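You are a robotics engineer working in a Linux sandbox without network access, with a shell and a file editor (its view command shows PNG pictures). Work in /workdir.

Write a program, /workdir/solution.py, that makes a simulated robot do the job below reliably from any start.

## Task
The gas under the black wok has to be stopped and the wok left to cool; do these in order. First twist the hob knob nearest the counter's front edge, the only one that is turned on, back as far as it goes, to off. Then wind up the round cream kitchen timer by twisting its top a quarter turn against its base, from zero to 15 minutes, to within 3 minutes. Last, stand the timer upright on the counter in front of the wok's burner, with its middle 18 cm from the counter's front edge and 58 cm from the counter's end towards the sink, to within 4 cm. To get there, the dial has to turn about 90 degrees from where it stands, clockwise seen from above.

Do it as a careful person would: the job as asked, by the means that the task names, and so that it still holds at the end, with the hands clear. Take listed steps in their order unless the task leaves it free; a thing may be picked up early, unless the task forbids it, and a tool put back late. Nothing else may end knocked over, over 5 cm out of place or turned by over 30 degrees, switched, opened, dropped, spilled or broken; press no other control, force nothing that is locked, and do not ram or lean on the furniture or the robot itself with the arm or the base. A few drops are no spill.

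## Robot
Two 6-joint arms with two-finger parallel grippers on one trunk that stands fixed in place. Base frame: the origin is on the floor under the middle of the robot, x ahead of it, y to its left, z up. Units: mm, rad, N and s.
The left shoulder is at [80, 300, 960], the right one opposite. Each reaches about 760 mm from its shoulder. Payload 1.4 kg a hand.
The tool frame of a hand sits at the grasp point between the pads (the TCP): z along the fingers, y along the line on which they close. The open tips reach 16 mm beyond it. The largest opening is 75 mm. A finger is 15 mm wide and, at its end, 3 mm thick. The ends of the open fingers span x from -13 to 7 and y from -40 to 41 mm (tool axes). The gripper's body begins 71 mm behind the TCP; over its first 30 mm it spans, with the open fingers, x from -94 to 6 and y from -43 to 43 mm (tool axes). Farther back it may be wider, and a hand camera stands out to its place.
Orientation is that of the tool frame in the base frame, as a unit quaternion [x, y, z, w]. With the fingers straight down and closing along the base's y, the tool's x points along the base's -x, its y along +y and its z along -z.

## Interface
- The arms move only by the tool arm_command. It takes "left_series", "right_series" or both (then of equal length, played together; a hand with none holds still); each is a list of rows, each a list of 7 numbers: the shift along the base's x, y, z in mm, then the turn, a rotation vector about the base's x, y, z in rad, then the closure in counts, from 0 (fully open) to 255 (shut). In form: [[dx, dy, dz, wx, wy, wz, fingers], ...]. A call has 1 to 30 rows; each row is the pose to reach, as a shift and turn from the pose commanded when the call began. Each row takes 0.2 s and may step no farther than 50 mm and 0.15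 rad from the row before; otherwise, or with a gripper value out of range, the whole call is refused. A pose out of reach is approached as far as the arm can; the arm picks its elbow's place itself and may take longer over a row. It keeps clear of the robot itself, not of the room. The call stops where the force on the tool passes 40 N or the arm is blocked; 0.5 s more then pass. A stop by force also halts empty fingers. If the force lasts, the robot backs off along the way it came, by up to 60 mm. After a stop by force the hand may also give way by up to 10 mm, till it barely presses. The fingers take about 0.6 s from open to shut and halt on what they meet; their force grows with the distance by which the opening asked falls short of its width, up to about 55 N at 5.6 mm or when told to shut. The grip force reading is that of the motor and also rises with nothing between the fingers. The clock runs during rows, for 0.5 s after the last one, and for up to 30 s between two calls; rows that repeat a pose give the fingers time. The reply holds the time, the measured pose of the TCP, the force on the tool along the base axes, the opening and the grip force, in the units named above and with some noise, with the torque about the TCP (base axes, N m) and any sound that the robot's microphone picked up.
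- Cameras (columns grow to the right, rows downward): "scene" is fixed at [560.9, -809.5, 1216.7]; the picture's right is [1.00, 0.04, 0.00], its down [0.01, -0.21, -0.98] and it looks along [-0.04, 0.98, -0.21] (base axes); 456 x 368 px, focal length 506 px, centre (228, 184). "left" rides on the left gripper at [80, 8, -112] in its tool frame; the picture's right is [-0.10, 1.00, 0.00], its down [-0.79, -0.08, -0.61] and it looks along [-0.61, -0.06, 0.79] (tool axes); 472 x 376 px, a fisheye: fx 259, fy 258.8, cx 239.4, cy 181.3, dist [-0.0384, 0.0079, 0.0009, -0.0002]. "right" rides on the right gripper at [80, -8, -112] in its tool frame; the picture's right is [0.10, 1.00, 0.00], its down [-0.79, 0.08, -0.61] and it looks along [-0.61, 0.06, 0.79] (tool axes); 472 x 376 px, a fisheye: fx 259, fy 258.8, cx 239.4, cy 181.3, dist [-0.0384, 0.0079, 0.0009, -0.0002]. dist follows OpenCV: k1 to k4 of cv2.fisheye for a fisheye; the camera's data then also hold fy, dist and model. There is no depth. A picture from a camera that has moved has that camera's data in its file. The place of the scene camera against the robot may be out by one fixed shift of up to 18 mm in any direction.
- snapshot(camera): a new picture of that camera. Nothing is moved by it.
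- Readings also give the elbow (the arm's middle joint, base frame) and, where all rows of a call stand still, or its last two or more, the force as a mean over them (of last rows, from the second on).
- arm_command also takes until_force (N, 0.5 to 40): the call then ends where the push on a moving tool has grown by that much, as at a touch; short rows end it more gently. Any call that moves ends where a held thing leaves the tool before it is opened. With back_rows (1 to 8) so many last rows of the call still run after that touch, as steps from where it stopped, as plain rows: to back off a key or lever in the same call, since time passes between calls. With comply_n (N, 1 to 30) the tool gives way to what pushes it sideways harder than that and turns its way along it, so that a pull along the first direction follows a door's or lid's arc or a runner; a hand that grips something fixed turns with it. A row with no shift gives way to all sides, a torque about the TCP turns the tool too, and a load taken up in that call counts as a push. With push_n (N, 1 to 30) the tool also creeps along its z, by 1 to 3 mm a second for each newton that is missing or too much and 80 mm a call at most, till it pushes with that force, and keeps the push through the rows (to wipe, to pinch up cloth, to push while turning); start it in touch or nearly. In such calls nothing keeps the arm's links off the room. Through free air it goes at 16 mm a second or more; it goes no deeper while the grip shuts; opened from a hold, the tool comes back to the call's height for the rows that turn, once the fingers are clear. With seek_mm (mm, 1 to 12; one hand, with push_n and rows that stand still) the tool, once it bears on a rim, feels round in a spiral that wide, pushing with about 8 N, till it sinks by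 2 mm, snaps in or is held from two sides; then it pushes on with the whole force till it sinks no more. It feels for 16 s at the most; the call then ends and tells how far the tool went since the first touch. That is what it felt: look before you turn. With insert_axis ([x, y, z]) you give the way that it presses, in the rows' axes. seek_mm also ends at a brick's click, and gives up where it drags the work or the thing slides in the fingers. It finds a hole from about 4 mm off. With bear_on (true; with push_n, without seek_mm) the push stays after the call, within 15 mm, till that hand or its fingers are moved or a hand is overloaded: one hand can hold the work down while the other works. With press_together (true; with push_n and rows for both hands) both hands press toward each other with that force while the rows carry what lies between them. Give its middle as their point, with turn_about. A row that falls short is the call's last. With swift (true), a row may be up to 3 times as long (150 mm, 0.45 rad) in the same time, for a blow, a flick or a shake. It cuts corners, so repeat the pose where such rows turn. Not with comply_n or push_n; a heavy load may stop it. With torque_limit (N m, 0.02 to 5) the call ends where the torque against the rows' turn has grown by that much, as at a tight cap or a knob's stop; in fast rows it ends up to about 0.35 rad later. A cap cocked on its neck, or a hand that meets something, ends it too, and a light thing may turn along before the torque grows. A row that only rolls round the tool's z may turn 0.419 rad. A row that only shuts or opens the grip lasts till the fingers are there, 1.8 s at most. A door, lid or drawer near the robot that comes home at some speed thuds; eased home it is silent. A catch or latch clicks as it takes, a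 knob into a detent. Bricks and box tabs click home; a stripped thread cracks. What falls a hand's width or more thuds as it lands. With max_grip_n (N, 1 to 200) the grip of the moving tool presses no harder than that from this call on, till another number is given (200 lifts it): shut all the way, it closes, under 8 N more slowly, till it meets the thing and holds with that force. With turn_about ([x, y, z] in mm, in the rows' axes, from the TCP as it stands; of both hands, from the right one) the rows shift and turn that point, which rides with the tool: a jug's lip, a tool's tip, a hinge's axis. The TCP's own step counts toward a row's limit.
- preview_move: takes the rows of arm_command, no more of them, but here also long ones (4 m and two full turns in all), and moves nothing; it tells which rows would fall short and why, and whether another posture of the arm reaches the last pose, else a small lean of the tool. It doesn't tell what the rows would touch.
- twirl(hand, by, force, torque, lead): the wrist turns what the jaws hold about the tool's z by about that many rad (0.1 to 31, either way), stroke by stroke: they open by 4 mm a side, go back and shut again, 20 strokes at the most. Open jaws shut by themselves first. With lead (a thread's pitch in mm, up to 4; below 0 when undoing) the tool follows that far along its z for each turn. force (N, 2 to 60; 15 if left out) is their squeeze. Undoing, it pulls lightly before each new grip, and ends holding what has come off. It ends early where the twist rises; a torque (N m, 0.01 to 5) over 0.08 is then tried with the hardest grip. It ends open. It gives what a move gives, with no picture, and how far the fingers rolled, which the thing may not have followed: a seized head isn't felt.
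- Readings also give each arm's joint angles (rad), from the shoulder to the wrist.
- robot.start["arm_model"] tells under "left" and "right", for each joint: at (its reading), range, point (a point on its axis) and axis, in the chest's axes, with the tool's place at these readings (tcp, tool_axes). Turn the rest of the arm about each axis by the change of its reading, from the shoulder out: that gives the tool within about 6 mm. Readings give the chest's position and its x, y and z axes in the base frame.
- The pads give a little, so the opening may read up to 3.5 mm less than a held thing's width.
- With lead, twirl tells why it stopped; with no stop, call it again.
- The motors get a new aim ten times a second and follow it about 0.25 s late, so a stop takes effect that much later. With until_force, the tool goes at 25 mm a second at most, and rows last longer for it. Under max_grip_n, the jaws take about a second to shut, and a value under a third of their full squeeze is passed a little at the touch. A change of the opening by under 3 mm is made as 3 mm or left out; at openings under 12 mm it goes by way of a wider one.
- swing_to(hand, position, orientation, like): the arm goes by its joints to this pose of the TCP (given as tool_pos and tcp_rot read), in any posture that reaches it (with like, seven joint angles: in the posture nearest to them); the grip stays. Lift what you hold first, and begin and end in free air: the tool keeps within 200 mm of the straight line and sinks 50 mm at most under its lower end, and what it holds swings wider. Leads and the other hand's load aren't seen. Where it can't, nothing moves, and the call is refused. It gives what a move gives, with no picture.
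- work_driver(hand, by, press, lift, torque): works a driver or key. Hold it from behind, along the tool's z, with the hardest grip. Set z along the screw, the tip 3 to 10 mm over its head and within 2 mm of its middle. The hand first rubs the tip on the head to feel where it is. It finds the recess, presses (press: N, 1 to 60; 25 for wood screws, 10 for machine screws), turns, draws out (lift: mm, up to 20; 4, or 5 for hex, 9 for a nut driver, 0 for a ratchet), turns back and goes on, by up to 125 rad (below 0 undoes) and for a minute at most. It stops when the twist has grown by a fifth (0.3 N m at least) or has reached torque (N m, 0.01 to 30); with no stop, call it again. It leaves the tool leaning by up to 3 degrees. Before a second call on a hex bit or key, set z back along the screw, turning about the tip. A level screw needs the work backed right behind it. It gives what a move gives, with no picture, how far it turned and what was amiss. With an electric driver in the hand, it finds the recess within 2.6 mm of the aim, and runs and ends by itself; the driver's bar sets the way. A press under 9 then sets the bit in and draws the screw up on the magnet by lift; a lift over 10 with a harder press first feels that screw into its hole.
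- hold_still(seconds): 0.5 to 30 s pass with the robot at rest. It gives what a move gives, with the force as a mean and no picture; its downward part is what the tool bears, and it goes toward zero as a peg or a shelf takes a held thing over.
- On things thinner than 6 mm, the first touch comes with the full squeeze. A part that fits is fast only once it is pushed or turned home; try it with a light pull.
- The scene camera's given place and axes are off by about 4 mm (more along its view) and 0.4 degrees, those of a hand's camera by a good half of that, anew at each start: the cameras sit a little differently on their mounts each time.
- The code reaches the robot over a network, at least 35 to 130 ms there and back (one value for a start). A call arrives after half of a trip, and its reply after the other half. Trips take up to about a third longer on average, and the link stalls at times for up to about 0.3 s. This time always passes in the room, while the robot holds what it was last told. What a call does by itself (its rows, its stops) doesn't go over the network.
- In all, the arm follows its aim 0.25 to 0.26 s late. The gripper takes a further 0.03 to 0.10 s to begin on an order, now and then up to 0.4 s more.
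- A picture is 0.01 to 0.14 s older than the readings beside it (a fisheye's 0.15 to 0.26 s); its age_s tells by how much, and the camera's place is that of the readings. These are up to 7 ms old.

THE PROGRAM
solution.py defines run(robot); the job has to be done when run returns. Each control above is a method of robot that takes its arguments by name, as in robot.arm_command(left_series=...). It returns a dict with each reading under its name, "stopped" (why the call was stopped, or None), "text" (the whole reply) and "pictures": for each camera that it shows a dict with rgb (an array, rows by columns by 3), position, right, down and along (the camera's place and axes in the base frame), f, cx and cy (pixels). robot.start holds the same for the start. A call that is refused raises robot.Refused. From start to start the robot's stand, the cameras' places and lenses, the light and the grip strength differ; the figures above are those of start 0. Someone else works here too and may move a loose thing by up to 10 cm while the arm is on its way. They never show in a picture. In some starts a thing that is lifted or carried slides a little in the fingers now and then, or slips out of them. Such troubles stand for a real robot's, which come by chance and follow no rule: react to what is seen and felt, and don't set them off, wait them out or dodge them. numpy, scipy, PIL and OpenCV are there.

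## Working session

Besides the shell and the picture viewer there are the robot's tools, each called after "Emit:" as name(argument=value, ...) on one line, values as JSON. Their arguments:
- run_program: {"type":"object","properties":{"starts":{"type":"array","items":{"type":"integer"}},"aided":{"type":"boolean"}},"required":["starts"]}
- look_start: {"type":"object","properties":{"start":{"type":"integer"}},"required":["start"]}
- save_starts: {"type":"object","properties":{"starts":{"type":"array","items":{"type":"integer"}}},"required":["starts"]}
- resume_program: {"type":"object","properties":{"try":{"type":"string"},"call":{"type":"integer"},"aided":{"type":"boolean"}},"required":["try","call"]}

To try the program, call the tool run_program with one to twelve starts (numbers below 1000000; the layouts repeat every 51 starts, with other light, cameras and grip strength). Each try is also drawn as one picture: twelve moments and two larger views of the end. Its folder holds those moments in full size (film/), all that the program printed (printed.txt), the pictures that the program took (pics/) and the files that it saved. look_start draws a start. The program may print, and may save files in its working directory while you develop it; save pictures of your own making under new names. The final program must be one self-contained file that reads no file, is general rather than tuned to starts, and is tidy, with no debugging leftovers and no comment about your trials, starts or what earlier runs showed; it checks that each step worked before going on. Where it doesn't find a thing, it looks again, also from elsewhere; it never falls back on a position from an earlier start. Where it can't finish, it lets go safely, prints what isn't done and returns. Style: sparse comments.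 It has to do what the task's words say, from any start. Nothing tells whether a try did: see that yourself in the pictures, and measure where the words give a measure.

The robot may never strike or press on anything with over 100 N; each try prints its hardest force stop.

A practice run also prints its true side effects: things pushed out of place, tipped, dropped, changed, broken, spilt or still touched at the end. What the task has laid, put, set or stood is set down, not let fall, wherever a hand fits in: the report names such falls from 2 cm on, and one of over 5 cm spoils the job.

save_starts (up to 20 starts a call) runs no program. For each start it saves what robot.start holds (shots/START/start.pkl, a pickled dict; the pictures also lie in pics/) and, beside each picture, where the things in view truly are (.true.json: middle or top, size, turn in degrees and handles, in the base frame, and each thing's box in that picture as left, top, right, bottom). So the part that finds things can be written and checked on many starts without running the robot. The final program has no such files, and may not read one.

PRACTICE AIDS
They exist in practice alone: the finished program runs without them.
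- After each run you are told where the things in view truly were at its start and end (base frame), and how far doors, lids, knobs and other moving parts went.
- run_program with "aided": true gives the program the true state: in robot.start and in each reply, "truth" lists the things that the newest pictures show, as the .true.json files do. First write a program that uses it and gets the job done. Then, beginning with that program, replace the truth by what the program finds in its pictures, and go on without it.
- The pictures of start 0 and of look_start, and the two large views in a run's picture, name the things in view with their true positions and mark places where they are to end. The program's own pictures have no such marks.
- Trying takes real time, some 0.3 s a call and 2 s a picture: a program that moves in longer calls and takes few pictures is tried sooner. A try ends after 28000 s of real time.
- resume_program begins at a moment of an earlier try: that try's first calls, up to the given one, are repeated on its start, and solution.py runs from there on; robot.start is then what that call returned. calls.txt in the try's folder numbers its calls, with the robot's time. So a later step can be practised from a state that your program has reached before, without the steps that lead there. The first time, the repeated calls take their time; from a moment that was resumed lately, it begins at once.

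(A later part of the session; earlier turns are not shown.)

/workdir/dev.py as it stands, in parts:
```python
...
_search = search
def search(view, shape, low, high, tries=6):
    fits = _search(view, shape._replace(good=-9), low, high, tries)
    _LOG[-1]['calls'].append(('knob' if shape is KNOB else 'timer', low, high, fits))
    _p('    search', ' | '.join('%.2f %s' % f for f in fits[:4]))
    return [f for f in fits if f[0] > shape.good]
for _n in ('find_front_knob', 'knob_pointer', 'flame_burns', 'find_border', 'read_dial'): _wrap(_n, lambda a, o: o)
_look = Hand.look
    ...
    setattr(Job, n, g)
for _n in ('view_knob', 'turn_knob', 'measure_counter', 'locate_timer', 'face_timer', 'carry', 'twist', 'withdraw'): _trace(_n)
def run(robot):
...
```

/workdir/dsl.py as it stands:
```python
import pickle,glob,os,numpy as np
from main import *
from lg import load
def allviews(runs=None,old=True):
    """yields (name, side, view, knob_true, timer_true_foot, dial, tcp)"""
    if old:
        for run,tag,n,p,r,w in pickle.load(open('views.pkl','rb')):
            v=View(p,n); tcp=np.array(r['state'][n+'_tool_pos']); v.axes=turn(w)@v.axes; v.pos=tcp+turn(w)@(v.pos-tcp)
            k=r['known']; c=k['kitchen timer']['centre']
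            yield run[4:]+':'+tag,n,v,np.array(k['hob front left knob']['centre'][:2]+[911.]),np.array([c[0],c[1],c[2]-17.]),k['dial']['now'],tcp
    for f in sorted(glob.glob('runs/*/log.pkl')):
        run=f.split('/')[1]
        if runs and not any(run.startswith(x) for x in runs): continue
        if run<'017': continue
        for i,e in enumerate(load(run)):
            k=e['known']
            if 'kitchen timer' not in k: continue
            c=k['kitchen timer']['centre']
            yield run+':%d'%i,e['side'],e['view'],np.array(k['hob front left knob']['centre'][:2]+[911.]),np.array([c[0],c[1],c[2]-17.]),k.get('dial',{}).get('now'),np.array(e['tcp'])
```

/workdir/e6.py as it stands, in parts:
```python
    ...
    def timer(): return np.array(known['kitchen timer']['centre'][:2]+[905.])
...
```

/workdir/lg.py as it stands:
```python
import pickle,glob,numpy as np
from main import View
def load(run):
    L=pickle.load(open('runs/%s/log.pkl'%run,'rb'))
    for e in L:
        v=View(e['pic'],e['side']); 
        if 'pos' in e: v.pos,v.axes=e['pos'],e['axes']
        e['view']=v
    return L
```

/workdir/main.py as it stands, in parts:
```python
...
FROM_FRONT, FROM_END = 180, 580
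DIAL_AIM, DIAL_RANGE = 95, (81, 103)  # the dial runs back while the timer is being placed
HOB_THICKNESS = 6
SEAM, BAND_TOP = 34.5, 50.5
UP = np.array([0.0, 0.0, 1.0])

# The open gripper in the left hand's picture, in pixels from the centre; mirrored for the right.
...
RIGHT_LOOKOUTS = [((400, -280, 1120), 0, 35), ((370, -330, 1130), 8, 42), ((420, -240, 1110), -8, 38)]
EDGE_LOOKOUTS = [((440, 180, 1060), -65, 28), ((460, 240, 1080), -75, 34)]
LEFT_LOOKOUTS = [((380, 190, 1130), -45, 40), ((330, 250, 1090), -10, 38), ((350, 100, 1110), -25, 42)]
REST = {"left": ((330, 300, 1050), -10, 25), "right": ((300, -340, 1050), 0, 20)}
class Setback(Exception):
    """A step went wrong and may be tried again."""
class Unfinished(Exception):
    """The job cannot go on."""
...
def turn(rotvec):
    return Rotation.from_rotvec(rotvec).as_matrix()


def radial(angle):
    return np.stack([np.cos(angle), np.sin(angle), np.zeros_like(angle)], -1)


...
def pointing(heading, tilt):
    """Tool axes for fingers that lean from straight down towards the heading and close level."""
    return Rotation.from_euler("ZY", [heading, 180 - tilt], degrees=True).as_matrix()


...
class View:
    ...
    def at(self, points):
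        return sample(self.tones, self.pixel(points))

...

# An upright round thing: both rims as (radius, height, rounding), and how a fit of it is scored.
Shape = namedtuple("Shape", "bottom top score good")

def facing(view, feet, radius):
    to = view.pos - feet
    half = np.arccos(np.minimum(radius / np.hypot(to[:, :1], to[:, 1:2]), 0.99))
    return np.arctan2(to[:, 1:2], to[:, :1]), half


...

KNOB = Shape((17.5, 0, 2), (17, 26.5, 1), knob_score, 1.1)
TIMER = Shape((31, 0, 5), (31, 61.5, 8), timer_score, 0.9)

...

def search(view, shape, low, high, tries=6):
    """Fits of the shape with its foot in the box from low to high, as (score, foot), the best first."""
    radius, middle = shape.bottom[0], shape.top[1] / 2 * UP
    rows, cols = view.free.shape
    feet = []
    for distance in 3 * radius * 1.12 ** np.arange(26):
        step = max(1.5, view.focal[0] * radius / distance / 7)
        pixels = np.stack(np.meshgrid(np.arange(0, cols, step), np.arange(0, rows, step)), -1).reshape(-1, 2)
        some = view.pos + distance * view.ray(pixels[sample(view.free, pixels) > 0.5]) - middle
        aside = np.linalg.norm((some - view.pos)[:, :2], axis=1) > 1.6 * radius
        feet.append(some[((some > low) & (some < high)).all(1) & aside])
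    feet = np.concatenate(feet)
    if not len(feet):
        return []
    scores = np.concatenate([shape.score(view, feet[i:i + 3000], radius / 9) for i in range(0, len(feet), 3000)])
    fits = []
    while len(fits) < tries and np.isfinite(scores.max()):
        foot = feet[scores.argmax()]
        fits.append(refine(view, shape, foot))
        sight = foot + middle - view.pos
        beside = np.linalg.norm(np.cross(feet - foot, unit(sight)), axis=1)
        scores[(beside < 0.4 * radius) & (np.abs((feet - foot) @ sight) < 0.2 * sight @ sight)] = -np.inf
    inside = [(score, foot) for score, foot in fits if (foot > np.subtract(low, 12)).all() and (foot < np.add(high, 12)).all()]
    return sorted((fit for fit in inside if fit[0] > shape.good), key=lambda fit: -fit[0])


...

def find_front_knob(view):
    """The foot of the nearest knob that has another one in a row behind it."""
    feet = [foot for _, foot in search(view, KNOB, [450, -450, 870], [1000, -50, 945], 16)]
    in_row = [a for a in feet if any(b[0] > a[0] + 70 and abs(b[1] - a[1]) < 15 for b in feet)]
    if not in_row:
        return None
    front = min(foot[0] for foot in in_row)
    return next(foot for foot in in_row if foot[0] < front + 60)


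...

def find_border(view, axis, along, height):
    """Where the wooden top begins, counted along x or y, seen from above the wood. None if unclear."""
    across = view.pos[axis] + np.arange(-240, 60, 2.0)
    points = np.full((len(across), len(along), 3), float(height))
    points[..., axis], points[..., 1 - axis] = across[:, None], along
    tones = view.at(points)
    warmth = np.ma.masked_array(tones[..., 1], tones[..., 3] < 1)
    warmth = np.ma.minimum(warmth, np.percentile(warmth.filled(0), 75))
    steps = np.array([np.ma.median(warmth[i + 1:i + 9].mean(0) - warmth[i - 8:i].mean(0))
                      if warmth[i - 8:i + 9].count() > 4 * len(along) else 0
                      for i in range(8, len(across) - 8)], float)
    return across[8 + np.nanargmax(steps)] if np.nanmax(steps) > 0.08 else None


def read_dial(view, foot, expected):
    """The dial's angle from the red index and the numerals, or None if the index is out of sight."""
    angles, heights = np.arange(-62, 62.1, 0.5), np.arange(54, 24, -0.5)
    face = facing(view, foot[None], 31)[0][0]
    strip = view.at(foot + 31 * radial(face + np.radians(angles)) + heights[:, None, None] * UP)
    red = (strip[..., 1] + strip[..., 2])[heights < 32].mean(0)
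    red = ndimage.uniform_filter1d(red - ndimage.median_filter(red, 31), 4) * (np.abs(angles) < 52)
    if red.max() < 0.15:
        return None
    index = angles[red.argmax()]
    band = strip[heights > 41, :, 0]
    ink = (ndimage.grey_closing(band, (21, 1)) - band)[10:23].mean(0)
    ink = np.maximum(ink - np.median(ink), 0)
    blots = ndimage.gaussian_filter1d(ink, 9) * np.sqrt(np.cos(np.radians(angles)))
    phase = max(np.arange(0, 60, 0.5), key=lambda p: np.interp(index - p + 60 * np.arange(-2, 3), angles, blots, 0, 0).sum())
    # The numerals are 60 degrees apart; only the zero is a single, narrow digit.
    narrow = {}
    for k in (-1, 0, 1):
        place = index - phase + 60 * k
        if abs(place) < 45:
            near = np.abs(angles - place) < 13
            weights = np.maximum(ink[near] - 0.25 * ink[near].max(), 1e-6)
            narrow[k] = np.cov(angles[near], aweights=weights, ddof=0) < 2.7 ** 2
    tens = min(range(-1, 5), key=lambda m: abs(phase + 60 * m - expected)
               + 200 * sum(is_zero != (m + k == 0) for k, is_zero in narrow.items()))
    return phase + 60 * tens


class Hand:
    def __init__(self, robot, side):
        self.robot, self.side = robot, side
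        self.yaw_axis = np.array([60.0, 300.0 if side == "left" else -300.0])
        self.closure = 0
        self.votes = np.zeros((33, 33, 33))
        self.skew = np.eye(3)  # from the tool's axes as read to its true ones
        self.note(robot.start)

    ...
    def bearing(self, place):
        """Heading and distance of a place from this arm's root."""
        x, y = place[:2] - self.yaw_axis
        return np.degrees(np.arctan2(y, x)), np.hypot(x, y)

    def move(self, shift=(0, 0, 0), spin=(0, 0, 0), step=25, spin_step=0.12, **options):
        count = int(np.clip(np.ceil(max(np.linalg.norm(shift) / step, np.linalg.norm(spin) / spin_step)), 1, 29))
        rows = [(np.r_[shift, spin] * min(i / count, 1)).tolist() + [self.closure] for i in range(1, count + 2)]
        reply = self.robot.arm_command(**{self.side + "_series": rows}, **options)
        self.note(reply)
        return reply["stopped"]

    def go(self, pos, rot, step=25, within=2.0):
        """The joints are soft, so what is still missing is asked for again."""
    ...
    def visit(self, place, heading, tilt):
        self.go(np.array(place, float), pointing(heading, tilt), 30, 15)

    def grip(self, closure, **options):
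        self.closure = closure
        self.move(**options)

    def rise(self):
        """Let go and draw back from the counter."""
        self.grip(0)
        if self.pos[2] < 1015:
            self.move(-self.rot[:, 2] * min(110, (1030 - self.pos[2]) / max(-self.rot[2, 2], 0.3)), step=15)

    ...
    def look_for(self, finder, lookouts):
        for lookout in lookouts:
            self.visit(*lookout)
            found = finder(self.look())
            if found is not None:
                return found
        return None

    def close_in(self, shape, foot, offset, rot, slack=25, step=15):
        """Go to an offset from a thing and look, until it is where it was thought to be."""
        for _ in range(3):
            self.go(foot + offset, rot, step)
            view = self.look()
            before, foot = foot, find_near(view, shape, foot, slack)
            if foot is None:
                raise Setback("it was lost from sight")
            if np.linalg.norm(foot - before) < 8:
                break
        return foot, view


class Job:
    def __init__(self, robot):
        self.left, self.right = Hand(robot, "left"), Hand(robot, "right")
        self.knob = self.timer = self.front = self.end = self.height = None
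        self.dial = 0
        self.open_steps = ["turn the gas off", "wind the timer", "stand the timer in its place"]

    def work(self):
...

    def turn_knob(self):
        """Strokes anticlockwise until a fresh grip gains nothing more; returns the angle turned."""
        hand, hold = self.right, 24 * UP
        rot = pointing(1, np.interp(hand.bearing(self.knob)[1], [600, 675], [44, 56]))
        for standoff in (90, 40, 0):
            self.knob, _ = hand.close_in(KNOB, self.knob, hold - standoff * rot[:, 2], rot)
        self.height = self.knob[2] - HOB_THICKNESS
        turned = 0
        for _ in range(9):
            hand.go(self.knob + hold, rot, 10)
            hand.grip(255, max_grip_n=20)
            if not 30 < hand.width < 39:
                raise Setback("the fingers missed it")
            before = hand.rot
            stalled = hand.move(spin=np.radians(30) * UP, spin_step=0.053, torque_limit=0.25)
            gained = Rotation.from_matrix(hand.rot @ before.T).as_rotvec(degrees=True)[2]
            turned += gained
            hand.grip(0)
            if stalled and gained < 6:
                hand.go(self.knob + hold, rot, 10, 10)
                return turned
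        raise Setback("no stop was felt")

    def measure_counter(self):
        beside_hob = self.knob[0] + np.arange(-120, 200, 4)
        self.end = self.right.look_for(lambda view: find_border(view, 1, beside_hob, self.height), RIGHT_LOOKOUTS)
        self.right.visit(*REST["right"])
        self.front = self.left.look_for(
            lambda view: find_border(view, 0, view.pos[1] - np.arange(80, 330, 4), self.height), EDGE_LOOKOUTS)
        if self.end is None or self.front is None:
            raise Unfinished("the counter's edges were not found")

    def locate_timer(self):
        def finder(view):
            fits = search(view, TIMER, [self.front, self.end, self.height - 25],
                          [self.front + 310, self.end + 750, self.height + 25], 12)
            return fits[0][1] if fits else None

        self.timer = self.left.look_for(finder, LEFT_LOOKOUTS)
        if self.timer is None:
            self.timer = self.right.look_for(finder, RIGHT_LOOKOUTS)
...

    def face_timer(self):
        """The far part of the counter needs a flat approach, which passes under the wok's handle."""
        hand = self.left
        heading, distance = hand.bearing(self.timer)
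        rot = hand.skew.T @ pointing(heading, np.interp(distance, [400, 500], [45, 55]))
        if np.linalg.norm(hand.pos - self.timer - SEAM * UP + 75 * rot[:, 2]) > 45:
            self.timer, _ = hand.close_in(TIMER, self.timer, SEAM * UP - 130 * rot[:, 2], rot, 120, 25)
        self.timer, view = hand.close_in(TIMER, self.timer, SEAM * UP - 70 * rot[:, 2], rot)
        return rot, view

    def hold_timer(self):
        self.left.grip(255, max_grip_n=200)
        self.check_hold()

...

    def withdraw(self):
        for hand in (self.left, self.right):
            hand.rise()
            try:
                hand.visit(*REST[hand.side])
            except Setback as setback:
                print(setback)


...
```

```bash
cd /workdir && python - <<'EOF'
s=open('main.py').read()
a=s.index('def find_border'); b=s.index('def read_dial')
s=s[:a]+'''def find_border(view, axis, along, height):
    """Where the wooden top ends, going from under the camera against x or y. None if unclear."""
    across = view.pos[axis] + np.arange(70, -240, -2.0)
    points = np.full((len(across), len(along), 3), float(height))
    points[..., axis], points[..., 1 - axis] = across[:, None], along
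    tones = view.at(points)
    warmth = np.ma.masked_array(tones[..., 1], tones[..., 3] < 1)
    warmth = np.ma.minimum(warmth, np.percentile(warmth.filled(0), 75))
    drops = np.zeros(len(across))
    for i in range(10, len(across) - 10):
        by_line = warmth[i - 10:i].mean(0) - warmth[i + 1:i + 11].mean(0)
        if by_line.count() > len(along) / 4:
            drops[i] = np.ma.median(by_line)
    find_border.drops = across, drops
    borders = across[(drops > 0.08) & (drops == ndimage.maximum_filter1d(drops, 21))]
    return borders[0] if len(borders) else None


'''+s[b:]
open('main.py','w').write(s)
EOF
cat > t19.py <<'EOF'
from dsl import *
np.set_printoptions(precision=2,suppress=True,linewidth=200)
for name,side,v,K,T,dial,tcp in allviews():
    tag=name.split(':')[1]
    if tag in('R1after','6') : axis,along,true=1,K[0]+np.arange(-120,200,4),K[1]-145
    elif tag in('7','Vopen'): axis,along,true=0,v.pos[1]-np.arange(80,330,4),K[0]-345
    else: continue
    b=find_border(v,axis,along,905); a,d=find_border.drops
    print(name,axis,None if b is None else round(b-true),'true %.2f inner %.2f outer %.2f'%(d[abs(a-true)<20].max(),d[a>true+30].max(initial=0),d[a<true-30].max()),'cam',round(v.pos[axis]-true))
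EOF
python t19.py
```

```text
start3:R1after 1 -2 true 0.20 inner 0.00 outer 0.01 cam 60
start3:Vopen 0 -140 true 0.04 inner 0.00 outer 0.12 cam 54
start4:R1after 1 0 true 0.19 inner 0.00 outer 0.00 cam 106
start4:Vopen 0 -101 true 0.05 inner 0.00 outer 0.15 cam 57
start6:R1after 1 -7 true 0.19 inner 0.00 outer 0.01 cam 67
start6:Vopen 0 2 true 0.09 inner 0.00 outer 0.11 cam 74
start7:R1after 1 -6 true 0.19 inner 0.04 outer 0.01 cam 106
start7:Vopen 0 -98 true 0.03 inner 0.00 outer 0.13 cam 50
start8:R1after 1 -2 true 0.19 inner 0.00 outer 0.01 cam 64
start8:Vopen 0 -95 true 0.04 inner 0.00 outer 0.14 cam 71
start9:R1after 1 -1 true 0.20 inner 0.00 outer 0.00 cam 59
start9:Vopen 0 -131 true 0.07 inner 0.00 outer 0.11 cam 57
start10:R1after 1 1 true 0.19 inner 0.02 outer 0.00 cam 111
start10:Vopen 0 -100 true 0.04 inner 0.00 outer 0.13 cam 64
start11:R1after 1 -9 true 0.19 inner 0.00 outer 0.02 cam 61
start11:Vopen 0 -98 true 0.01 inner 0.00 outer 0.12 cam 54
start22:R1after 1 -1 true 0.20 inner 0.01 outer 0.00 cam 111
start22:Vopen 0 -99 true 0.07 inner 0.00 outer 0.14 cam 51
start28:R1after 1 -5 true 0.20 inner 0.00 outer 0.01 cam 61
start28:Vopen 0 -95 true 0.05 inner 0.00 outer 0.13 cam 63
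017_start10:6 1 2 true 0.20 inner 0.02 outer 0.00 cam 114
017_start10:7 0 7 true 0.17 inner 0.03 outer 0.14 cam 85
017_start6:6 1 -8 true 0.19 inner 0.00 outer 0.01 cam 68
017_start6:7 0 4 true 0.18 inner 0.00 outer 0.13 cam 42
017_start7:6 1 -5 true 0.19 inner 0.02 outer 0.01 cam 107
017_start7:7 0 10 true 0.14 inner 0.02 outer 0.15 cam 80
```

```bash
cd /workdir && python - <<'EOF'
s=open('main.py').read()
def rep(a,b,cnt=1):
    global s
    assert s.count(a)>=1,a
    s=s.replace(a,b)
def between(a,b,new):
    global s
    i=s.index(a); j=s.index(b,i); s=s[:i]+new+s[j:]
between('def find_border','class Hand','''def find_border(view, axis, along, height):
    """Where the wooden top ends, going from under the camera against x or y. None if unclear."""
    across = view.pos[axis] + np.arange(70, -240, -2.0)
    points = np.full((len(across), len(along), 3), float(height))
    points[..., axis], points[..., 1 - axis] = across[:, None], along
    tones = view.at(points)
    warmth = np.ma.masked_array(tones[..., 1], tones[..., 3] < 1)
    warmth = np.ma.minimum(warmth, np.percentile(warmth.filled(0), 75))
    inside, drop = np.zeros((2, len(across)))
    for i in range(10, len(across) - 10):
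        inner, outer = warmth[i - 10:i].mean(0), warmth[i + 1:i + 11].mean(0)
        if (inner - outer).count() > len(along) / 4:
            inside[i], drop[i] = np.ma.median(inner), np.ma.median(inner - outer)
    borders = across[(drop > 0.08) & (drop == ndimage.maximum_filter1d(drop, 21)) & (inside > inside.max() - 0.08)]
    return borders[0] if len(borders) else None


def unroll(view, foot, heights):
    """The near side of the timer as a flat strip, with the heading that each column faces."""
    headings = np.degrees(facing(view, foot[None], 31)[0][0]) % 360 + SIDE_ANGLES
    return headings, view.at(foot + 31 * radial(np.radians(headings)) + heights[:, None, None] * UP)


def find_index(view, foot):
    """The heading of the red index on the timer's base, or None if it is out of sight."""
    headings, strip = unroll(view, foot, np.arange(24.5, 32, 0.5))
    red = (strip[..., 1] + strip[..., 2]).mean(0)
    red = ndimage.uniform_filter1d(red - ndimage.median_filter(red, 31), 4) * (np.abs(SIDE_ANGLES) < 52)
    return headings[red.argmax()] if red.max() > 0.15 else None


def read_dial(view, foot, index, expected):
    """The dial's angle. Its numerals are 60 degrees apart, and only the zero is a single digit."""
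    headings, strip = unroll(view, foot, np.arange(54, 41, -0.5))
    ink = (ndimage.grey_closing(strip[..., 0], (21, 1)) - strip[..., 0])[10:23].mean(0)
    ink = np.maximum(ink - np.median(ink), 0)
    blots = ndimage.gaussian_filter1d(ink, 9) * np.sqrt(np.cos(np.radians(SIDE_ANGLES)))
    phases, tens = np.arange(0, 60, 0.5), np.arange(-2, 3)
    phase = phases[np.interp(index - phases[:, None] + 60 * tens, headings, blots, 0, 0).sum(1).argmax()]
    front = min(tens, key=lambda k: abs(index - phase + 60 * k - headings.mean()))
    near = np.abs(headings - (index - phase + 60 * front)) < 13
    weights = np.maximum(ink[near] - 0.25 * ink[near].max(), 1e-6)
    is_zero = np.cov(headings[near], aweights=weights, ddof=0) < 2.6 ** 2
    fitting = [phase + 60 * m for m in range(-2, 5) if is_zero == (m + front == 0)]
    return min(fitting, key=lambda angle: abs(angle - expected))


''')
rep('''UP = np.array([0.0, 0.0, 1.0])
''','''SIDE_ANGLES = np.arange(-62, 62.1, 0.5)
UP = np.array([0.0, 0.0, 1.0])
''')
rep('''EDGE_LOOKOUTS = [((440, 180, 1060), -65, 28), ((460, 240, 1080), -75, 34)]''',
'''EDGE_LOOKOUTS = [((440, 180, 1060), -65, 28), ((440, 240, 1080), -75, 30), ((470, 280, 1090), -60, 25)]''')
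# thresholds
rep('''# An upright round thing: both rims as (radius, height, rounding), and how a fit of it is scored.
Shape = namedtuple("Shape", "bottom top score good")''','''# An upright round thing: both rims as (radius, height, rounding), and how a fit of it is scored.
Shape = namedtuple("Shape", "bottom top score")''')
rep('knob_score, 1.1)','knob_score)'); rep('timer_score, 0.9)','timer_score)')
rep('def search(view, shape, low, high, tries=6):','def search(view, shape, low, high, tries, least=1.05):')
between('    inside = [(score, foot)','def find_front_knob','''    good = [(score, foot) for score, foot in fits
            if score > least and (np.abs(foot - np.clip(foot, low, high)) < 12).all()]
    return sorted(good, key=lambda fit: -fit[0])


def find_near(view, shape, foot, slack):
    """A weaker fit is trusted where the thing's place is already well known."""
    box = np.array([slack, slack, 25])
    fits = search(view, shape, foot - box, foot + box, 6, 0.8 if slack < 50 else 1.0)
    return fits[0][1] if fits else None


''')
rep('[1000, -50, 945], 16)]','[1000, -50, 945], 16, 1.1)]')
rep('''    def close_in(self''','''    def measure(self, finder, lookouts):
        """A length on which two views agree."""
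        values = []
        for lookout in 2 * lookouts:
            value = self.look_for(finder, [lookout])
            if value is not None:
                for other in values:
                    if abs(value - other) < 15:
                        return (value + other) / 2
                values.append(value)
        raise Unfinished("an edge of the counter was not found")

    def close_in(self''')
between('    def turn_knob','    def face_timer','''    def turn_knob(self):
        """Strokes anticlockwise until a fresh grip gains nothing more; returns the angle turned."""
        hand, hold = self.right, 25 * UP
        rot = pointing(11, np.interp(hand.bearing(self.knob)[1], [600, 675], [45, 56]))
        for standoff in (90, 40, 0):
            self.knob, _ = hand.close_in(KNOB, self.knob, hold - standoff * rot[:, 2], rot)
        self.height = self.knob[2] - HOB_THICKNESS
        turned = 0
        for _ in range(12):
            hand.go(self.knob + hold, rot, 10, 3.5)
            hand.grip(255, max_grip_n=20)
            if not 30 < hand.width < 39:
                raise Setback("the fingers missed it")
            before = hand.rot
            stalled = hand.move(spin=np.radians(22) * UP, spin_step=0.053, torque_limit=0.25)
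            gained = Rotation.from_matrix(hand.rot @ before.T).as_rotvec(degrees=True)[2]
            turned += gained
            hand.grip(0)
            if stalled and gained < 6:
                return turned
        raise Setback("no stop was felt")

    def measure_counter(self):
        def end(view):
            return find_border(view, 1, self.knob[0] + np.arange(-120, 200, 4), self.height)

        def front(view):
            return find_border(view, 0, view.pos[1] - np.arange(80, 330, 4), self.height)

        self.end = self.right.measure(end, RIGHT_LOOKOUTS)
        self.right.visit(*REST["right"])
        self.front = self.left.measure(front, EDGE_LOOKOUTS)

    def locate_timer(self):
        def finder(view):
            fits = search(view, TIMER, [self.front, self.end, self.height - 25],
                          [self.front + 310, self.end + 750, self.height + 25], 12)
            return fits[0][1] if fits else None

        self.timer = self.left.look_for(finder, self.lookouts)
        self.lookouts = self.lookouts[1:] + self.lookouts[:1]
        if self.timer is None:
            self.timer = self.right.look_for(finder, RIGHT_LOOKOUTS)
            self.right.visit(*REST["right"])
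        if self.timer is None:
            raise Unfinished("the timer is not in sight")

    def set_timer(self):
        """Look at the timer and do what it needs next, until it is both wound and in its place."""
        goal = np.array([self.front + FROM_FRONT, self.end + FROM_END])
        bench = goal - [90, 0]  # clear of the wok, and near enough for a grip from above
        twisted_from = None
        for _ in range(16):
            try:
                if self.timer is None:
                    self.locate_timer()
                rot, view = self.face_timer()
                index = find_index(view, self.timer)
                if index is not None:
                    base_turned = 0 if twisted_from is None else (index - twisted_from + 180) % 360 - 180
                    self.dial, twisted_from = read_dial(view, self.timer, index, self.dial + base_turned), None
                wound = index is not None and DIAL_RANGE[0] < self.dial < DIAL_RANGE[1]
                self.open_steps = ["wind the timer"] * (not wound) + ["stand the timer in its place"]
                if wound and np.linalg.norm(self.timer[:2] - goal) < 14:
                    self.open_steps = []
                    return
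                if wound:
                    self.carry(rot, goal)
                elif np.linalg.norm(self.timer[:2] - bench) > 28:
                    self.carry(rot, bench)
                elif index is None:
                    self.twist(80, -30)
                    twisted_from = None if twisted_from is None else twisted_from + 80
                else:
                    self.twist(self.dial - DIAL_AIM, 38)
                    self.dial, twisted_from = DIAL_AIM, index
            except Setback as setback:
                print("timer:", setback)
                self.left.rise()
                self.timer = None
        raise Unfinished("too many tries with the timer")

''')
between('    def hold_timer','    def withdraw','''    def holding(self):
        return 57.5 < self.left.width < 65

    def check_hold(self):
        if not self.holding():
            raise Setback("it is not between the fingers")

    def carry(self, rot, place):
        """Held at the seam, the dial and the base cannot turn against each other."""
        hand = self.left
        self.timer, _ = hand.close_in(TIMER, self.timer, SEAM * UP - 35 * rot[:, 2], rot, 15, 10)
        hand.go(self.timer + SEAM * UP, rot, 10)
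        hand.grip(255, max_grip_n=200)
        self.check_hold()
        start = hand.pos
        try:
            self.ferry(rot, place, start[2])
        finally:
            if self.holding() and not self.set_down(start[2]):
                self.ferry(rot, start[:2], start[2])
                self.set_down(start[2])
        self.check_hold()
        self.timer = hand.pos - SEAM * UP
        hand.grip(0)
        hand.go(self.timer + SEAM * UP - 70 * rot[:, 2], rot, 12, 20)

    def ferry(self, rot, place, level):
        """Just clear of the counter, in short legs so that the height stays in check."""
        hand = self.left
        hand.go(np.r_[hand.pos[:2], level + 20], rot, 6, 9)
        legs = int(np.linalg.norm(place - hand.pos[:2]) / 60) + 1
        for stop in np.linspace(hand.pos[:2], place, legs + 1)[1:]:
            self.check_hold()
            hand.go(np.r_[stop, level + 15], rot, 15, 15)
        hand.go(np.r_[place, level + 15], rot, 15, 8)

    def set_down(self, level):
        """Lower the timer until it sinks no more. False if nothing is there to bear it."""
        hand = self.left
        hand.move((level - 4 - hand.pos[2]) * UP, step=5)
        for _ in range(5):
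            above = hand.pos[2]
            hand.move(-8 * UP, step=4)
            if not self.holding() or (above - hand.pos[2] < 3 and hand.pos[2] < level + 20):
                return True
        return False

    def twist(self, angle, press):
        """Turn the timer's top from above: pressed down its base stays, lifted it turns along."""
        hand = self.left
        heading = hand.bearing(self.timer)[0] - angle / 2
        self.timer, _ = hand.close_in(TIMER, self.timer, 115 * UP, hand.skew.T @ pointing(heading, 22), 30)
        rot = hand.skew.T @ pointing(heading, 10)
        self.timer, _ = hand.close_in(TIMER, self.timer, 90 * UP, rot, 20)
        hand.go(self.timer + 59 * UP, rot, 8)
        hand.grip(255, max_grip_n=200)
        self.check_hold()
        hand.move(-press * UP, step=6)
        hand.move(spin=np.radians(angle + 2 * np.sign(angle)) * hand.skew.T @ UP, spin_step=0.085)
        hand.move((press - 6) * UP, step=6)
        hand.grip(0)
        hand.move(50 * UP, -0.2 * hand.rot[:, 1], 10)

''')
rep('''        self.dial = 0
''','''        self.dial = 0
        self.lookouts = LEFT_LOOKOUTS
''')
open('main.py','w').write(s)
d=open('dev.py').read()
d=d.replace('''def search(view, shape, low, high, tries=6):
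    fits = _search(view, shape._replace(good=-9), low, high, tries)''','''def search(view, shape, low, high, tries, least=1.05):
    fits = _search(view, shape, low, high, tries, -9)''').replace('f[0] > shape.good','f[0] > least').replace("'find_border', 'read_dial'","'find_border', 'find_index', 'read_dial'").replace("'carry', 'twist'","'carry', 'ferry', 'set_down', 'twist'")
open('dev.py','w').write(d)
EOF
cat > t20.py <<'EOF'
from dsl import *
np.set_printoptions(precision=2,suppress=True,linewidth=200)
print(turn(-0.2*pointing(30,10)[:,1])@pointing(30,10)-pointing(30,21.46))
for name,side,v,K,T,dial,tcp in allviews():
    tag=name.split(':')[1]
    if tag in('R1after','6') : print(name,find_border(v,1,K[0]+np.arange(-120,200,4),905)-(K[1]-145)//1,end=' ')
    elif tag in('7','Vopen'): b=find_border(v,0,v.pos[1]-np.arange(80,330,4),905); print(name,b and round(b-K[0]+345),end=' ')
    if side=='left' and 55<np.linalg.norm(tcp-T-34*UP)<100 and v.axes[2,2]>-0.6 and T[2]>800 and not tag.startswith('V'):
        f=find_near(v,TIMER,T,25); i=find_index(v,f)
        print('\n',name,i and round(i),i and read_dial(v,f,i,95 if dial>50 else 0),dial,end=' ')
EOF
python t20.py | cut -c1-150
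```

```text
[[-0. -0. -0.]
 [-0.  0. -0.]
 [ 0.  0. -0.]]
start3:R1after -1.9889862686387119 
 start3:T75 178 1.0 0.0 
 start3:T70 180 1.5 0.0 start3:Vopen -140 
 start3:T75 178 95.5 94.5 
 start3:T70 174 96.5 93.8 start4:R1after -0.4863338781450466 
 start4:T75 179 3.0 0.0 
 start4:T70 175 2.0 1.6 start4:Vopen -101 
 start4:T75 172 91.5 92.5 
 start4:T70 169 89.5 89.9 start6:R1after -7.374269482616796 
 start6:T75 185 5.0 0.0 
 start6:T70 None None 9.0 start6:Vopen 2 
 start6:T75 187 98.0 95.8 
 start6:T70 189 95.5 94.9 start7:R1after -5.548307485206294 
 start7:T75 183 4.0 0.0 
 start7:T70 177 10.5 7.5 start7:Vopen -98 
 start7:T75 171 97.5 96.9 
 start7:T70 170 100.5 100.4 start8:R1after -2.29712178426729 
 start8:T75 182 4.5 0.0 
 start8:T70 179 0.5 2.5 start8:Vopen -95 
 start8:T75 186 99.0 96.8 
 start8:T70 186 96.5 95.9 start9:R1after -1.419714548222828 
 start9:T75 178 1.5 0.0 
 start9:T70 178 2.0 0.0 start9:Vopen -131 
 start9:T75 175 92.0 93.1 
 start9:T70 175 93.5 92.3 start10:R1after 0.7764878531417594 
 start10:T75 182 4.5 0.0 
 start10:T70 180 1.0 0.0 start10:Vopen -100 
 start10:T75 182 94.5 94.8 
 start10:T70 182 95.0 94.0 start11:R1after -9.388867715131198 
 start11:T75 177 1.0 0.0 
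 start11:T70 176 1.5 0.0 start11:Vopen -98 
 start11:T75 172 93.5 93.6 
 start11:T70 173 91.5 92.3 start22:R1after -1.4880843090525104 
 start22:T75 182 3.5 0.0 
 start22:T70 180 1.5 0.1 start22:Vopen -99 
 start22:T75 178 92.5 94.4 
 start22:T70 178 94.0 93.4 start28:R1after -4.522337725031207 
 start28:T75 177 0.5 0.0 
 start28:T70 179 2.0 0.0 start28:Vopen -95 
 start28:T75 176 92.5 92.7 
 start28:T70 177 93.0 91.9 017_start10:6 1.6055093541786505 017_start10:7 7 017_start6:6 -7.95638361634326 017_start6:7 4 
 017_start6:11 179 1.0 0.0 
 017_start6:13 178 1.5 0.1 
 017_start6:14 176 0.0 0.1 
 017_start6:15 176 0.5 0.1 
 017_start6:19 176 93.5 93.4 
 017_start6:21 176 93.0 91.1 017_start7:6 -5.456911725587702 017_start7:7 10 
 017_start7:11 178 2.0 0.0 
```

```bash
cd /workdir && cat main.py dev.py > solution.py && python -c "import solution" && rm -f detail.txt
```

```text
(no output)
```

Emit:
run_program(starts=[6,7,10,9], aided=true)

```text
start 6: the program ran to its end; ended at 200 s after 141 calls; force stops 0; side effects: none; picture: runs/018_start6/film.png
truly, at the start (base frame, mm): hob front left knob middle [705.0, -205.0, 925.0], turned to 90.0 degrees (shut 0.0, open 160.0); dial middle [540.0, 0.0, 953.0], turned to 0.0 degrees (shut 0.0, open 355.0); kitchen timer middle [540.0, 0.0, 922.0], turned -90.0 degrees; counter before the hob top [480.0, 130.0, 905.0], turned -90.0 degrees; trivet middle [475.0, -170.0, 914.0], turned -90.0 degrees; right pan cupboard door middle [404.0, -165.0, 511.0], turned to 0.0 degrees (shut 0.0, open 108.0); left pan cupboard door middle [404.0, 163.0, 511.0], turned to 0.0 degrees (shut 0.0, open 108.0)
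truly, at the end (base frame, mm): hob front left knob middle [705.0, -205.0, 925.0], turned to 0.5 degrees (shut 0.0, open 160.0); dial middle [540.0, 231.0, 953.0], turned to 89.4 degrees (shut 0.0, open 355.0); kitchen timer middle [540.0, 231.0, 922.0], turned -90.0 degrees; counter before the hob top [480.0, 130.0, 905.0], turned -90.0 degrees; trivet middle [475.0, -170.0, 914.0], turned -90.0 degrees; wok middle [725.0, 145.0, 1020.0], turned -122.0 degrees
truly, parts that move: hob front left knob turns from 0 (shut) to 160 (open) degrees: 90 at the start, 0 to 90 on the way, 0.5 at the end; dial turns from 0 (shut) to 355 (open) degrees: 0 at the start, 0 to 93.8 on the way, 89.4 at the end; right pan cupboard door turns from 0 (shut) to 108 (open) degrees: 0 at the start, 0 to 0 on the way, 0 at the end; left pan cupboard door turns from 0 (shut) to 108 (open) degrees: 0 at the start, 0 to 0 on the way, 0 at the end; hob back left knob turns from 0 (shut) to 160 (open) degrees: 0 at the start, 0 to 0 on the way, 0 at the end; hob back right knob turns from 0 (shut) to 160 (open) degrees: 0 at the start, 0 to 0 on the way, 0 at the end; hob front right knob turns from 0 (shut) to 160 (open) degrees: 0 at the start, 0 to 0 on the way, 0 at the end; store cupboard drawer slides from 0 (shut) to 475 (open) mm: -0 at the start, -0 to -0 on the way, -0 at the end
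Gas off; the timer stands in its place and shows 15.1 minutes.

start 7: the program ran to its end; ended at 194 s after 133 calls; force stops 0; side effects: none; picture: runs/018_start7/film.png
truly, at the start (base frame, mm): hob front left knob middle [655.0, -255.0, 925.0], turned to 90.0 degrees (shut 0.0, open 160.0); dial middle [490.0, -50.0, 953.0], turned to 0.0 degrees (shut 0.0, open 355.0); kitchen timer middle [490.0, -50.0, 922.0], turned -90.0 degrees; counter before the hob top [430.0, 80.0, 905.0], turned -90.0 degrees; trivet middle [425.0, -220.0, 914.0], turned -90.0 degrees; wok middle [675.0, 95.0, 1020.0], turned -122.0 degrees
truly, at the end (base frame, mm): hob front left knob middle [655.0, -255.0, 925.0], turned to 0.4 degrees (shut 0.0, open 160.0); dial middle [489.0, 171.0, 953.0], turned to 81.1 degrees (shut 0.0, open 355.0); kitchen timer middle [489.0, 171.0, 922.0], turned -101.0 degrees; counter before the hob top [430.0, 80.0, 905.0], turned -90.0 degrees; trivet middle [425.0, -220.0, 914.0], turned -90.0 degrees; wok middle [675.0, 95.0, 1020.0], turned -122.0 degrees; tongs middle [736.0, -340.0, 920.0], turned 0.0 degrees
truly, parts that move: hob front left knob turns from 0 (shut) to 160 (open) degrees: 90 at the start, 0 to 90.3 on the way, 0.4 at the end; dial turns from 0 (shut) to 355 (open) degrees: 0 at the start, 0 to 84.2 on the way, 81.1 at the end; store cupboard drawer slides from 0 (shut) to 475 (open) mm: -0 at the start, -0 to -0 on the way, -0 at the end; hob back left knob turns from 0 (shut) to 160 (open) degrees: 0 at the start, 0 to 0 on the way, 0 at the end; hob back right knob turns from 0 (shut) to 160 (open) degrees: 0 at the start, 0 to 0 on the way, 0 at the end; hob front right knob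 turns from 0 (shut) to 160 (open) degrees: 0 at the start, 0 to 0 on the way, 0 at the end; left pan cupboard door turns from 0 (shut) to 108 (open) degrees: 0 at the start, 0 to 0 on the way, 0 at the end
Gas off; the timer stands in its place and shows 14.1 minutes.

start 10: the program ran to its end; ended at 216 s after 148 calls; force stops 0; side effects: none; picture: runs/018_start10/film.png
truly, at the start (base frame, mm): hob front left knob middle [655.0, -255.0, 925.0], turned to 90.0 degrees (shut 0.0, open 160.0); dial middle [490.0, -50.0, 953.0], turned to 0.0 degrees (shut 0.0, open 355.0); kitchen timer middle [490.0, -50.0, 922.0], turned -90.0 degrees; counter before the hob top [430.0, 80.0, 905.0], turned -90.0 degrees; trivet middle [425.0, -220.0, 914.0], turned -90.0 degrees; wok middle [675.0, 95.0, 1020.0], turned -122.0 degrees
truly, at the end (base frame, mm): hob front left knob middle [655.0, -255.0, 925.0], turned to 0.4 degrees (shut 0.0, open 160.0); dial middle [490.0, 180.0, 953.0], turned to 88.8 degrees (shut 0.0, open 355.0); kitchen timer middle [490.0, 180.0, 922.0], turned -92.0 degrees; counter before the hob top [430.0, 80.0, 905.0], turned -90.0 degrees; trivet middle [425.0, -220.0, 914.0], turned -90.0 degrees; wok middle [675.0, 95.0, 1020.0], turned -122.0 degrees; store cupboard drawer middle [552.0, 578.0, 779.0], slid to -0.0 (shut 0.0, open 475.0)
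truly, parts that move: hob front left knob turns from 0 (shut) to 160 (open) degrees: 90 at the start, -0 to 90.7 on the way, 0.4 at the end; dial turns from 0 (shut) to 355 (open) degrees: 0 at the start, 0 to 92.1 on the way, 88.8 at the end; store cupboard drawer slides from 0 (shut) to 475 (open) mm: -0 at the start, -0 to -0 on the way, -0 at the end; hob back left knob turns from 0 (shut) to 160 (open) degrees: 0 at the start, 0 to 0 on the way, 0 at the end; hob back right knob turns from 0 (shut) to 160 (open) degrees: 0 at the start, 0 to 0 on the way, 0 at the end; hob front right knob turns from 0 (shut) to 160 (open) degrees: 0 at the start, 0 to 0 on the way, 0 at the end; left pan cupboard door turns from 0 (shut) to 108 (open) degrees: 0 at the start, 0 to 0 on the way, 0 at the end
Gas off; the timer stands in its place and shows 15.2 minutes.

start 9: the program ran to its end; ended at 206 s after 141 calls; force stops 0; side effects: none; picture: runs/018_start9/film.png
truly, at the start (base frame, mm): hob front left knob middle [705.0, -205.0, 925.0], turned to 90.0 degrees (shut 0.0, open 160.0); dial middle [540.0, 0.0, 953.0], turned to 0.0 degrees (shut 0.0, open 355.0); kitchen timer middle [540.0, 0.0, 922.0], turned -90.0 degrees; counter before the hob top [480.0, 130.0, 905.0], turned -90.0 degrees; trivet middle [475.0, -170.0, 914.0], turned -90.0 degrees; right pan cupboard door middle [404.0, -165.0, 511.0], turned to 0.0 degrees (shut 0.0, open 108.0); left pan cupboard door middle [404.0, 163.0, 511.0], turned to 0.0 degrees (shut 0.0, open 108.0)
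truly, at the end (base frame, mm): hob front left knob middle [705.0, -205.0, 925.0], turned to 0.2 degrees (shut 0.0, open 160.0); dial middle [536.0, 224.0, 953.0], turned to 83.4 degrees (shut 0.0, open 355.0); kitchen timer middle [536.0, 224.0, 922.0], turned -95.0 degrees; counter before the hob top [480.0, 130.0, 905.0], turned -90.0 degrees; trivet middle [475.0, -170.0, 914.0], turned -90.0 degrees; wok middle [725.0, 145.0, 1020.0], turned -122.0 degrees
truly, parts that move: hob front left knob turns from 0 (shut) to 160 (open) degrees: 90 at the start, -0 to 90 on the way, 0.2 at the end; dial turns from 0 (shut) to 355 (open) degrees: 0 at the start, 0 to 86.8 on the way, 83.4 at the end; right pan cupboard door turns from 0 (shut) to 108 (open) degrees: 0 at the start, 0 to 0 on the way, 0 at the end; left pan cupboard door turns from 0 (shut) to 108 (open) degrees: 0 at the start, 0 to 0 on the way, 0 at the end; hob back left knob turns from 0 (shut) to 160 (open) degrees: 0 at the start, 0 to 0 on the way, 0 at the end; hob back right knob turns from 0 (shut) to 160 (open) degrees: 0 at the start, 0 to 0 on the way, 0 at the end; hob front right knob turns from 0 (shut) to 160 (open) degrees: 0 at the start, 0 to 0 on the way, 0 at the end; store cupboard drawer slides from 0 (shut) to 475 (open) mm: -0 at the start, -0 to -0 on the way, -0 at the end
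Gas off; the timer stands in its place and shows 14.3 minutes.
```

```bash
cd /workdir && grep -A300 '== carry' runs/018_start7/detail.txt | grep -v skew | cut -c1-150 | head -100
```

```text
== carry [402.3 172.4]
  t105 l [ 19.4 -16.1 -21.9] [ 0.3  0.1 -0. ] 0 -> [479.1, -31.4, 953.8] F [-4.7, 3.1, 0.2] w 75.0 
SNAP 14 left ([490.0, -50.0, 922.0], -90.0, 0) 0.0 0.4
    search 1.48 [499.2 -48.  898.5] | 1.35 [491.3 -47.  898.7] | 0.77 [500.5 -40.3 898.8] | 0.40 [519.4 -61.1 918.2]
  t108 l [ 20.1 -16.6 -20.8] [-0.1 -0.2 -0.1] 0 -> [500.4, -48.4, 933.4] F [-4.2, 2.4, 0.3] w 75.0 
  t109 l [0 0 0] [0. 0. 0.] 255 -> [500.9, -48.6, 933.7] F [-5.1, 2.8, 0.2] w 60.6 
== ferry [402.3 172.4] 933.7
  t111 l [ 0.  0. 20.] [ 0.1 -0.2  0.2] 255 -> [497.1, -45.6, 936.8] F [-3.4, 2.5, -2.9] w 60.6 
  t112 l [ 3.8 -3.  16.9] [-1.1 -1.8  0.4] 255 -> [501.3, -47.7, 946.0] F [-5.9, 4.0, -5.8] w 60.6 
  t114 l [-19.8  44.    2.7] [-1.  -0.7 -0.3] 255 -> [481.5, -6.9, 952.5] F [4.3, -3.9, -0.9] w 60.6 
  t116 l [-19.8  47.2  -3.8] [ 0.  -0.1 -0.2] 255 -> [462.2, 41.8, 951.0] F [5.8, -2.7, -1.4] w 60.6 
  t117 l [-20.3  42.6  -2.3] [ 0.2 -0.  -0.1] 255 -> [441.7, 83.5, 951.7] F [3.3, -2.2, -1.1] w 60.6 
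  t119 l [-19.6  44.9  -3. ] [ 0.5  0.2 -0. ] 255 -> [424.8, 126.3, 952.9] F [4.1, -1.2, -0.6] w 60.6 
  t120 l [-22.5  46.1  -4.2] [0.9 0.6 0.2] 255 -> [403.4, 173.5, 951.4] F [3.1, -1.8, -2.2] w 60.6 
  t121 l [-1.1 -1.1 -2.7] [ 0.1  0.8 -0.2] 255 -> [400.7, 172.7, 949.8] F [-0.3, -1.1, -1.3] w 60.6 
== set_down 933.7
  t123 l [ -0.   -0.  -20.1] [0. 0. 0.] 255 -> [399.1, 173.0, 931.4] F [-0.4, 0.3, 0.6] w 60.6 
  t124 l [-0. -0. -8.] [0. 0. 0.] 255 -> [403.4, 171.6, 931.8] F [0.3, 0.8, 2.9] w 60.6 
  t126 l [0 0 0] [0. 0. 0.] 0 -> [404.1, 171.5, 931.7] F [0.1, 0.2, 1.5] w 74.6 
  t128 l [-42.9  35.   43.7] [0.4 1.9 0.4] 0 -> [361.1, 205.3, 968.0] F [-0.2, -1.1, -1.4] w 74.6 
== face_timer
  t129 l [ -1.2 -18.3  16.4] [ 6.8  7.5 18.5] 0 -> [359.8, 188.7, 987.9] F [-2.5, 1.5, -2.8] w 74.6 
  t130 l [ 0.1 -1.7 -3.5] [-0.   0.8  0.5] 0 -> [360.3, 186.2, 985.0] F [-1.8, 2.8, -1.4] w 74.6 
SNAP 15 left ([397.0, 174.0, 922.0], -91.0, 0) 0.0 0.4
    search 2.43 [406.8 175.1 895.1] | 1.66 [416.4 174.6 890.8] | 1.62 [412.8 170.7 891.8] | 0.32 [405.4 176.  862.6]
    find_index 180.10041549864832
    read_dial 1.5
== twist -93.5 38
  t133 l [ 46.5 -11.1  25.1] [ 0.9 23.5 45.8] 0 -> [405.7, 174.1, 1011.1] F [-4.4, 1.6, -2.6] w 74.6 
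SNAP 16 left ([397.0, 174.0, 922.0], -91.0, 0) 0.0 0.4
    search 2.25 [404.4 182.6 899.7] | 2.24 [404.4 182.8 899.5] | 1.38 [399.5 181.2 908.3] | 0.72 [420.  189.9 899.7]
  t135 l [-1.3  8.5  3.6] [-0.1  0.   0.5] 0 -> [407.8, 181.0, 1011.1] F [1.2, -0.3, 0.7] w 74.6 
  t136 l [-3.4  1.6  3.6] [-0.2 -0.2 -0.5] 0 -> [404.6, 183.5, 1014.4] F [-3.3, 0.6, -2.6] w 74.6 
SNAP 17 left ([397.0, 174.0, 922.0], -91.0, 0) 0.0 0.4
    search 2.26 [402.6 183.2 898.8] | 2.26 [402.8 183.3 898.1] | 0.71 [416.3 188.7 901.2] | 0.71 [417.2 189.  900.7]
  t138 l [ -2.   -0.3 -25.6] [-4.9  9.2  0.7] 0 -> [400.2, 184.8, 992.9] F [-4.1, 1.9, -2.4] w 74.6 
  t139 l [ 2.4 -1.6 -4.1] [ 0.3  0.6 -0.2] 0 -> [401.3, 183.4, 988.9] F [-3.5, 1.4, -2.5] w 74.6 
SNAP 18 left ([397.0, 174.0, 922.0], -91.0, 0) 0.0 0.4
    search 2.28 [399.2 180.  900.9] | 2.27 [399.3 179.7 901.1] | 2.17 [399.  179.5 902.6] | 1.13 [409.3 180.9 877.8]
  t141 l [ -2.1  -3.4 -29. ] [-0.1 -0.  -0.1] 0 -> [402.0, 180.7, 962.6] F [2.0, 0.1, 1.5] w 74.6 
  t142 l [-2.8 -0.7 -2.7] [0.  0.1 0. ] 0 -> [398.8, 181.1, 955.7] F [-2.4, 2.8, -1.1] w 74.6 
  t143 l [ 0.4 -1.1  4.2] [-0.2 -0.5  0.1] 0 -> [398.2, 179.5, 956.6] F [3.0, -0.7, -0.2] w 74.6 
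  t145 l [0 0 0] [0. 0. 0.] 255 -> [398.3, 179.2, 956.7] F [3.6, 0.1, 0.3] w 60.5 
  t147 l [ -0.  -0. -38.] [0. 0. 0.] 255 -> [395.8, 179.9, 956.4] F [1.2, 0.6, 18.9] w 60.5 
  t152 l [0. 0. 0.] [ -1.7   1.6 -95.5] 255 -> [396.3, 174.7, 956.7] F [1.3, 0.1, 17.7] w 60.5 
  t154 l [ 0.  0. 32.] [0. 0. 0.] 255 -> [397.1, 175.5, 957.5] F [-5.8, 1.7, 0.3] w 60.5 
  t155 l [0 0 0] [0. 0. 0.] 0 -> [398.0, 177.3, 954.9] F [-3.9, 1.8, -0.8] w 74.5 
  t157 l [ 0.  0. 50.] [-10.4  -4.8  -0. ] 0 -> [398.6, 178.0, 998.1] F [2.9, -1.6, -1.2] w 74.5 
== face_timer
  t160 l [-85.6  27.2  31.3] [-17.  -21.   48.2] 0 -> [313.3, 204.5, 1036.6] F [2.3, -0.1, 1.8] w 74.5 
  t160 l [-0.3  0.7 -7.2] [-0.3  0.8  0.2] 0 -> [311.7, 205.3, 1030.1] F [0.7, -0.7, 2.3] w 74.5 
SNAP 19 left ([397.0, 171.0, 922.0], -101.0, 0) 83.4 0.4
    search 1.91 [403.9 175.3 897.2] | 1.90 [406.2 174.1 895.7] | 0.53 [376.5 175.  910.8] | 0.46 [301.7 169.6 891.6]
  t163 l [ 45.8 -16.4 -47.8] [-0.2  0.   0. ] 0 -> [357.9, 189.1, 983.7] F [-0.6, -1.1, 1.8] w 74.5 
SNAP 20 left ([397.0, 171.0, 922.0], -101.0, 0) 83.2 0.4
    search 2.29 [408.  173.2 895. ] | 2.28 [408.3 172.7 894.7] | 2.19 [410.2 172.8 894. ] | 0.30 [373.2 171.3 903.5]
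    find_index 169.2977015614761
    read_dial 84.0
== carry [492.3 172.4]
  t165 l [ 26.9  -9.1 -28.9] [ 0.3  0.3 -0.5] 0 -> [384.7, 178.7, 955.5] F [-1.7, -1.2, 3.7] w 74.5 
SNAP 21 left ([397.0, 171.0, 922.0], -101.0, 0) 82.9 0.4
    search 2.33 [408.2 172.8 895.4] | 1.41 [410.4 174.3 895.5] | 1.01 [408.  168.5 895.7] | 0.09 [391. 179. 873.]
  t168 l [ 23.5  -5.9 -25.6] [ 0.3  0.  -0.3] 0 -> [407.8, 173.9, 928.1] F [-1.3, -1.1, 0.6] w 74.5 
  t169 l [ 0.4 -1.1  1.8] [-0.3 -0.2  0.3] 0 -> [407.7, 173.6, 928.1] F [-0.6, -0.1, 0.7] w 74.5 
  t170 l [ 0.5 -0.8  1.8] [-0.3 -0.2  0.3] 0 -> [408.9, 172.5, 929.0] F [-0.1, -0.4, 0.5] w 74.5 
  t171 l [0 0 0] [0. 0. 0.] 255 -> [409.0, 172.6, 929.0] F [-1.3, -0.1, -0.2] w 60.7 
== ferry [492.3 172.4] 929.0
  t173 l [ 0.  0. 20.] [0.1 0.1 0.1] 255 -> [400.8, 175.5, 934.7] F [-0.6, -0.1, -5.0] w 60.7 
  t174 l [ 8.2 -2.9 14.3] [-0.9 -2.6  0.1] 255 -> [408.2, 172.9, 948.3] F [0.5, 0.0, -2.6] w 60.6 
  t176 l [42.1 -0.3 -4.3] [-0.1 -0.5 -0.2] 255 -> [449.4, 171.6, 948.1] F [-4.4, 0.9, -2.3] w 60.6 
  t177 l [42.9  0.8 -4.1] [ 0.4  0.  -0.4] 255 -> [492.0, 172.4, 943.5] F [-4.6, 0.5, -3.5] w 60.6 
  t178 l [ 0.3 -0.   0.5] [ 0.3  0.1 -0.1] 255 -> [492.9, 172.0, 944.2] F [-4.9, 1.2, -2.6] w 60.6 
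== set_down 929.0
  t180 l [ -0.   -0.  -19.2] [0. 0. 0.] 255 -> [496.4, 171.5, 931.5] F [0.4, -0.4, 0.2] w 60.6 
  t181 l [-0. -0. -8.] [0. 0. 0.] 255 -> [500.4, 170.1, 931.7] F [-0.9, -0.4, 3.2] w 60.6 
  t182 l [0 0 0] [0. 0. 0.] 0 -> [501.6, 169.8, 932.5] F [0.4, -0.1, 1.0] w 74.6 
  t184 l [-47.6  13.9  49.8] [0.7 2.7 0.2] 0 -> [455.4, 184.3, 973.1] F [-0.6, 0.8, -3.0] w 74.6 
== face_timer
  t185 l [-5.  -0.7  5.7] [-3.3 -3.7  3.5] 0 -> [452.0, 184.3, 984.6] F [2.0, 1.2, 0.1] w 74.6 
  t186 l [-1.6 -0.7 -5.8] [-0.1  0.6  0.1] 0 -> [449.2, 183.3, 978.3] F [2.5, 0.5, 1.2] w 74.6 
SNAP 22 left ([489.0, 171.0, 922.0], -101.0, 0) 81.8 0.4
    search 2.35 [498.4 170.5 895.2] | 1.85 [500.8 168.  893.8] | 1.85 [501.3 171.6 894.4] | 0.56 [492.5 173.5 866.2]
    find_index 169.6886911366866
    read_dial 84.5
== withdraw
  t188 l [0 0 0] [0. 0. 0.] 0 -> [449.1, 183.2, 978.2] F [3.4, 1.2, 1.6] w 74.6 
  t190 l [-55.   15.1  51.8] [0. 0. 0.] 0 -> [394.6, 197.7, 1025.3] F [-0.2, 1.5, -2.3] w 74.6 
  t192 l [-64.6 102.3  24.7] [ 6.2 21.9  3.5] 0 -> [329.1, 298.7, 1051.8] F [-2.8, -1.4, -2.1] w 74.6 
  t193 r [0 0 0] [0. 0. 0.] 0 -> [301.9, -339.9, 1051.0] F [0.1, -0.5, -0.3] w 75.0 
  t194 r [-1.9 -0.1 -1. ] [-0.2  0.4 -0.4] 0 -> [301.4, -341.3, 1050.8] F [1.6, -0.7, 2.3] w 75.0 
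```

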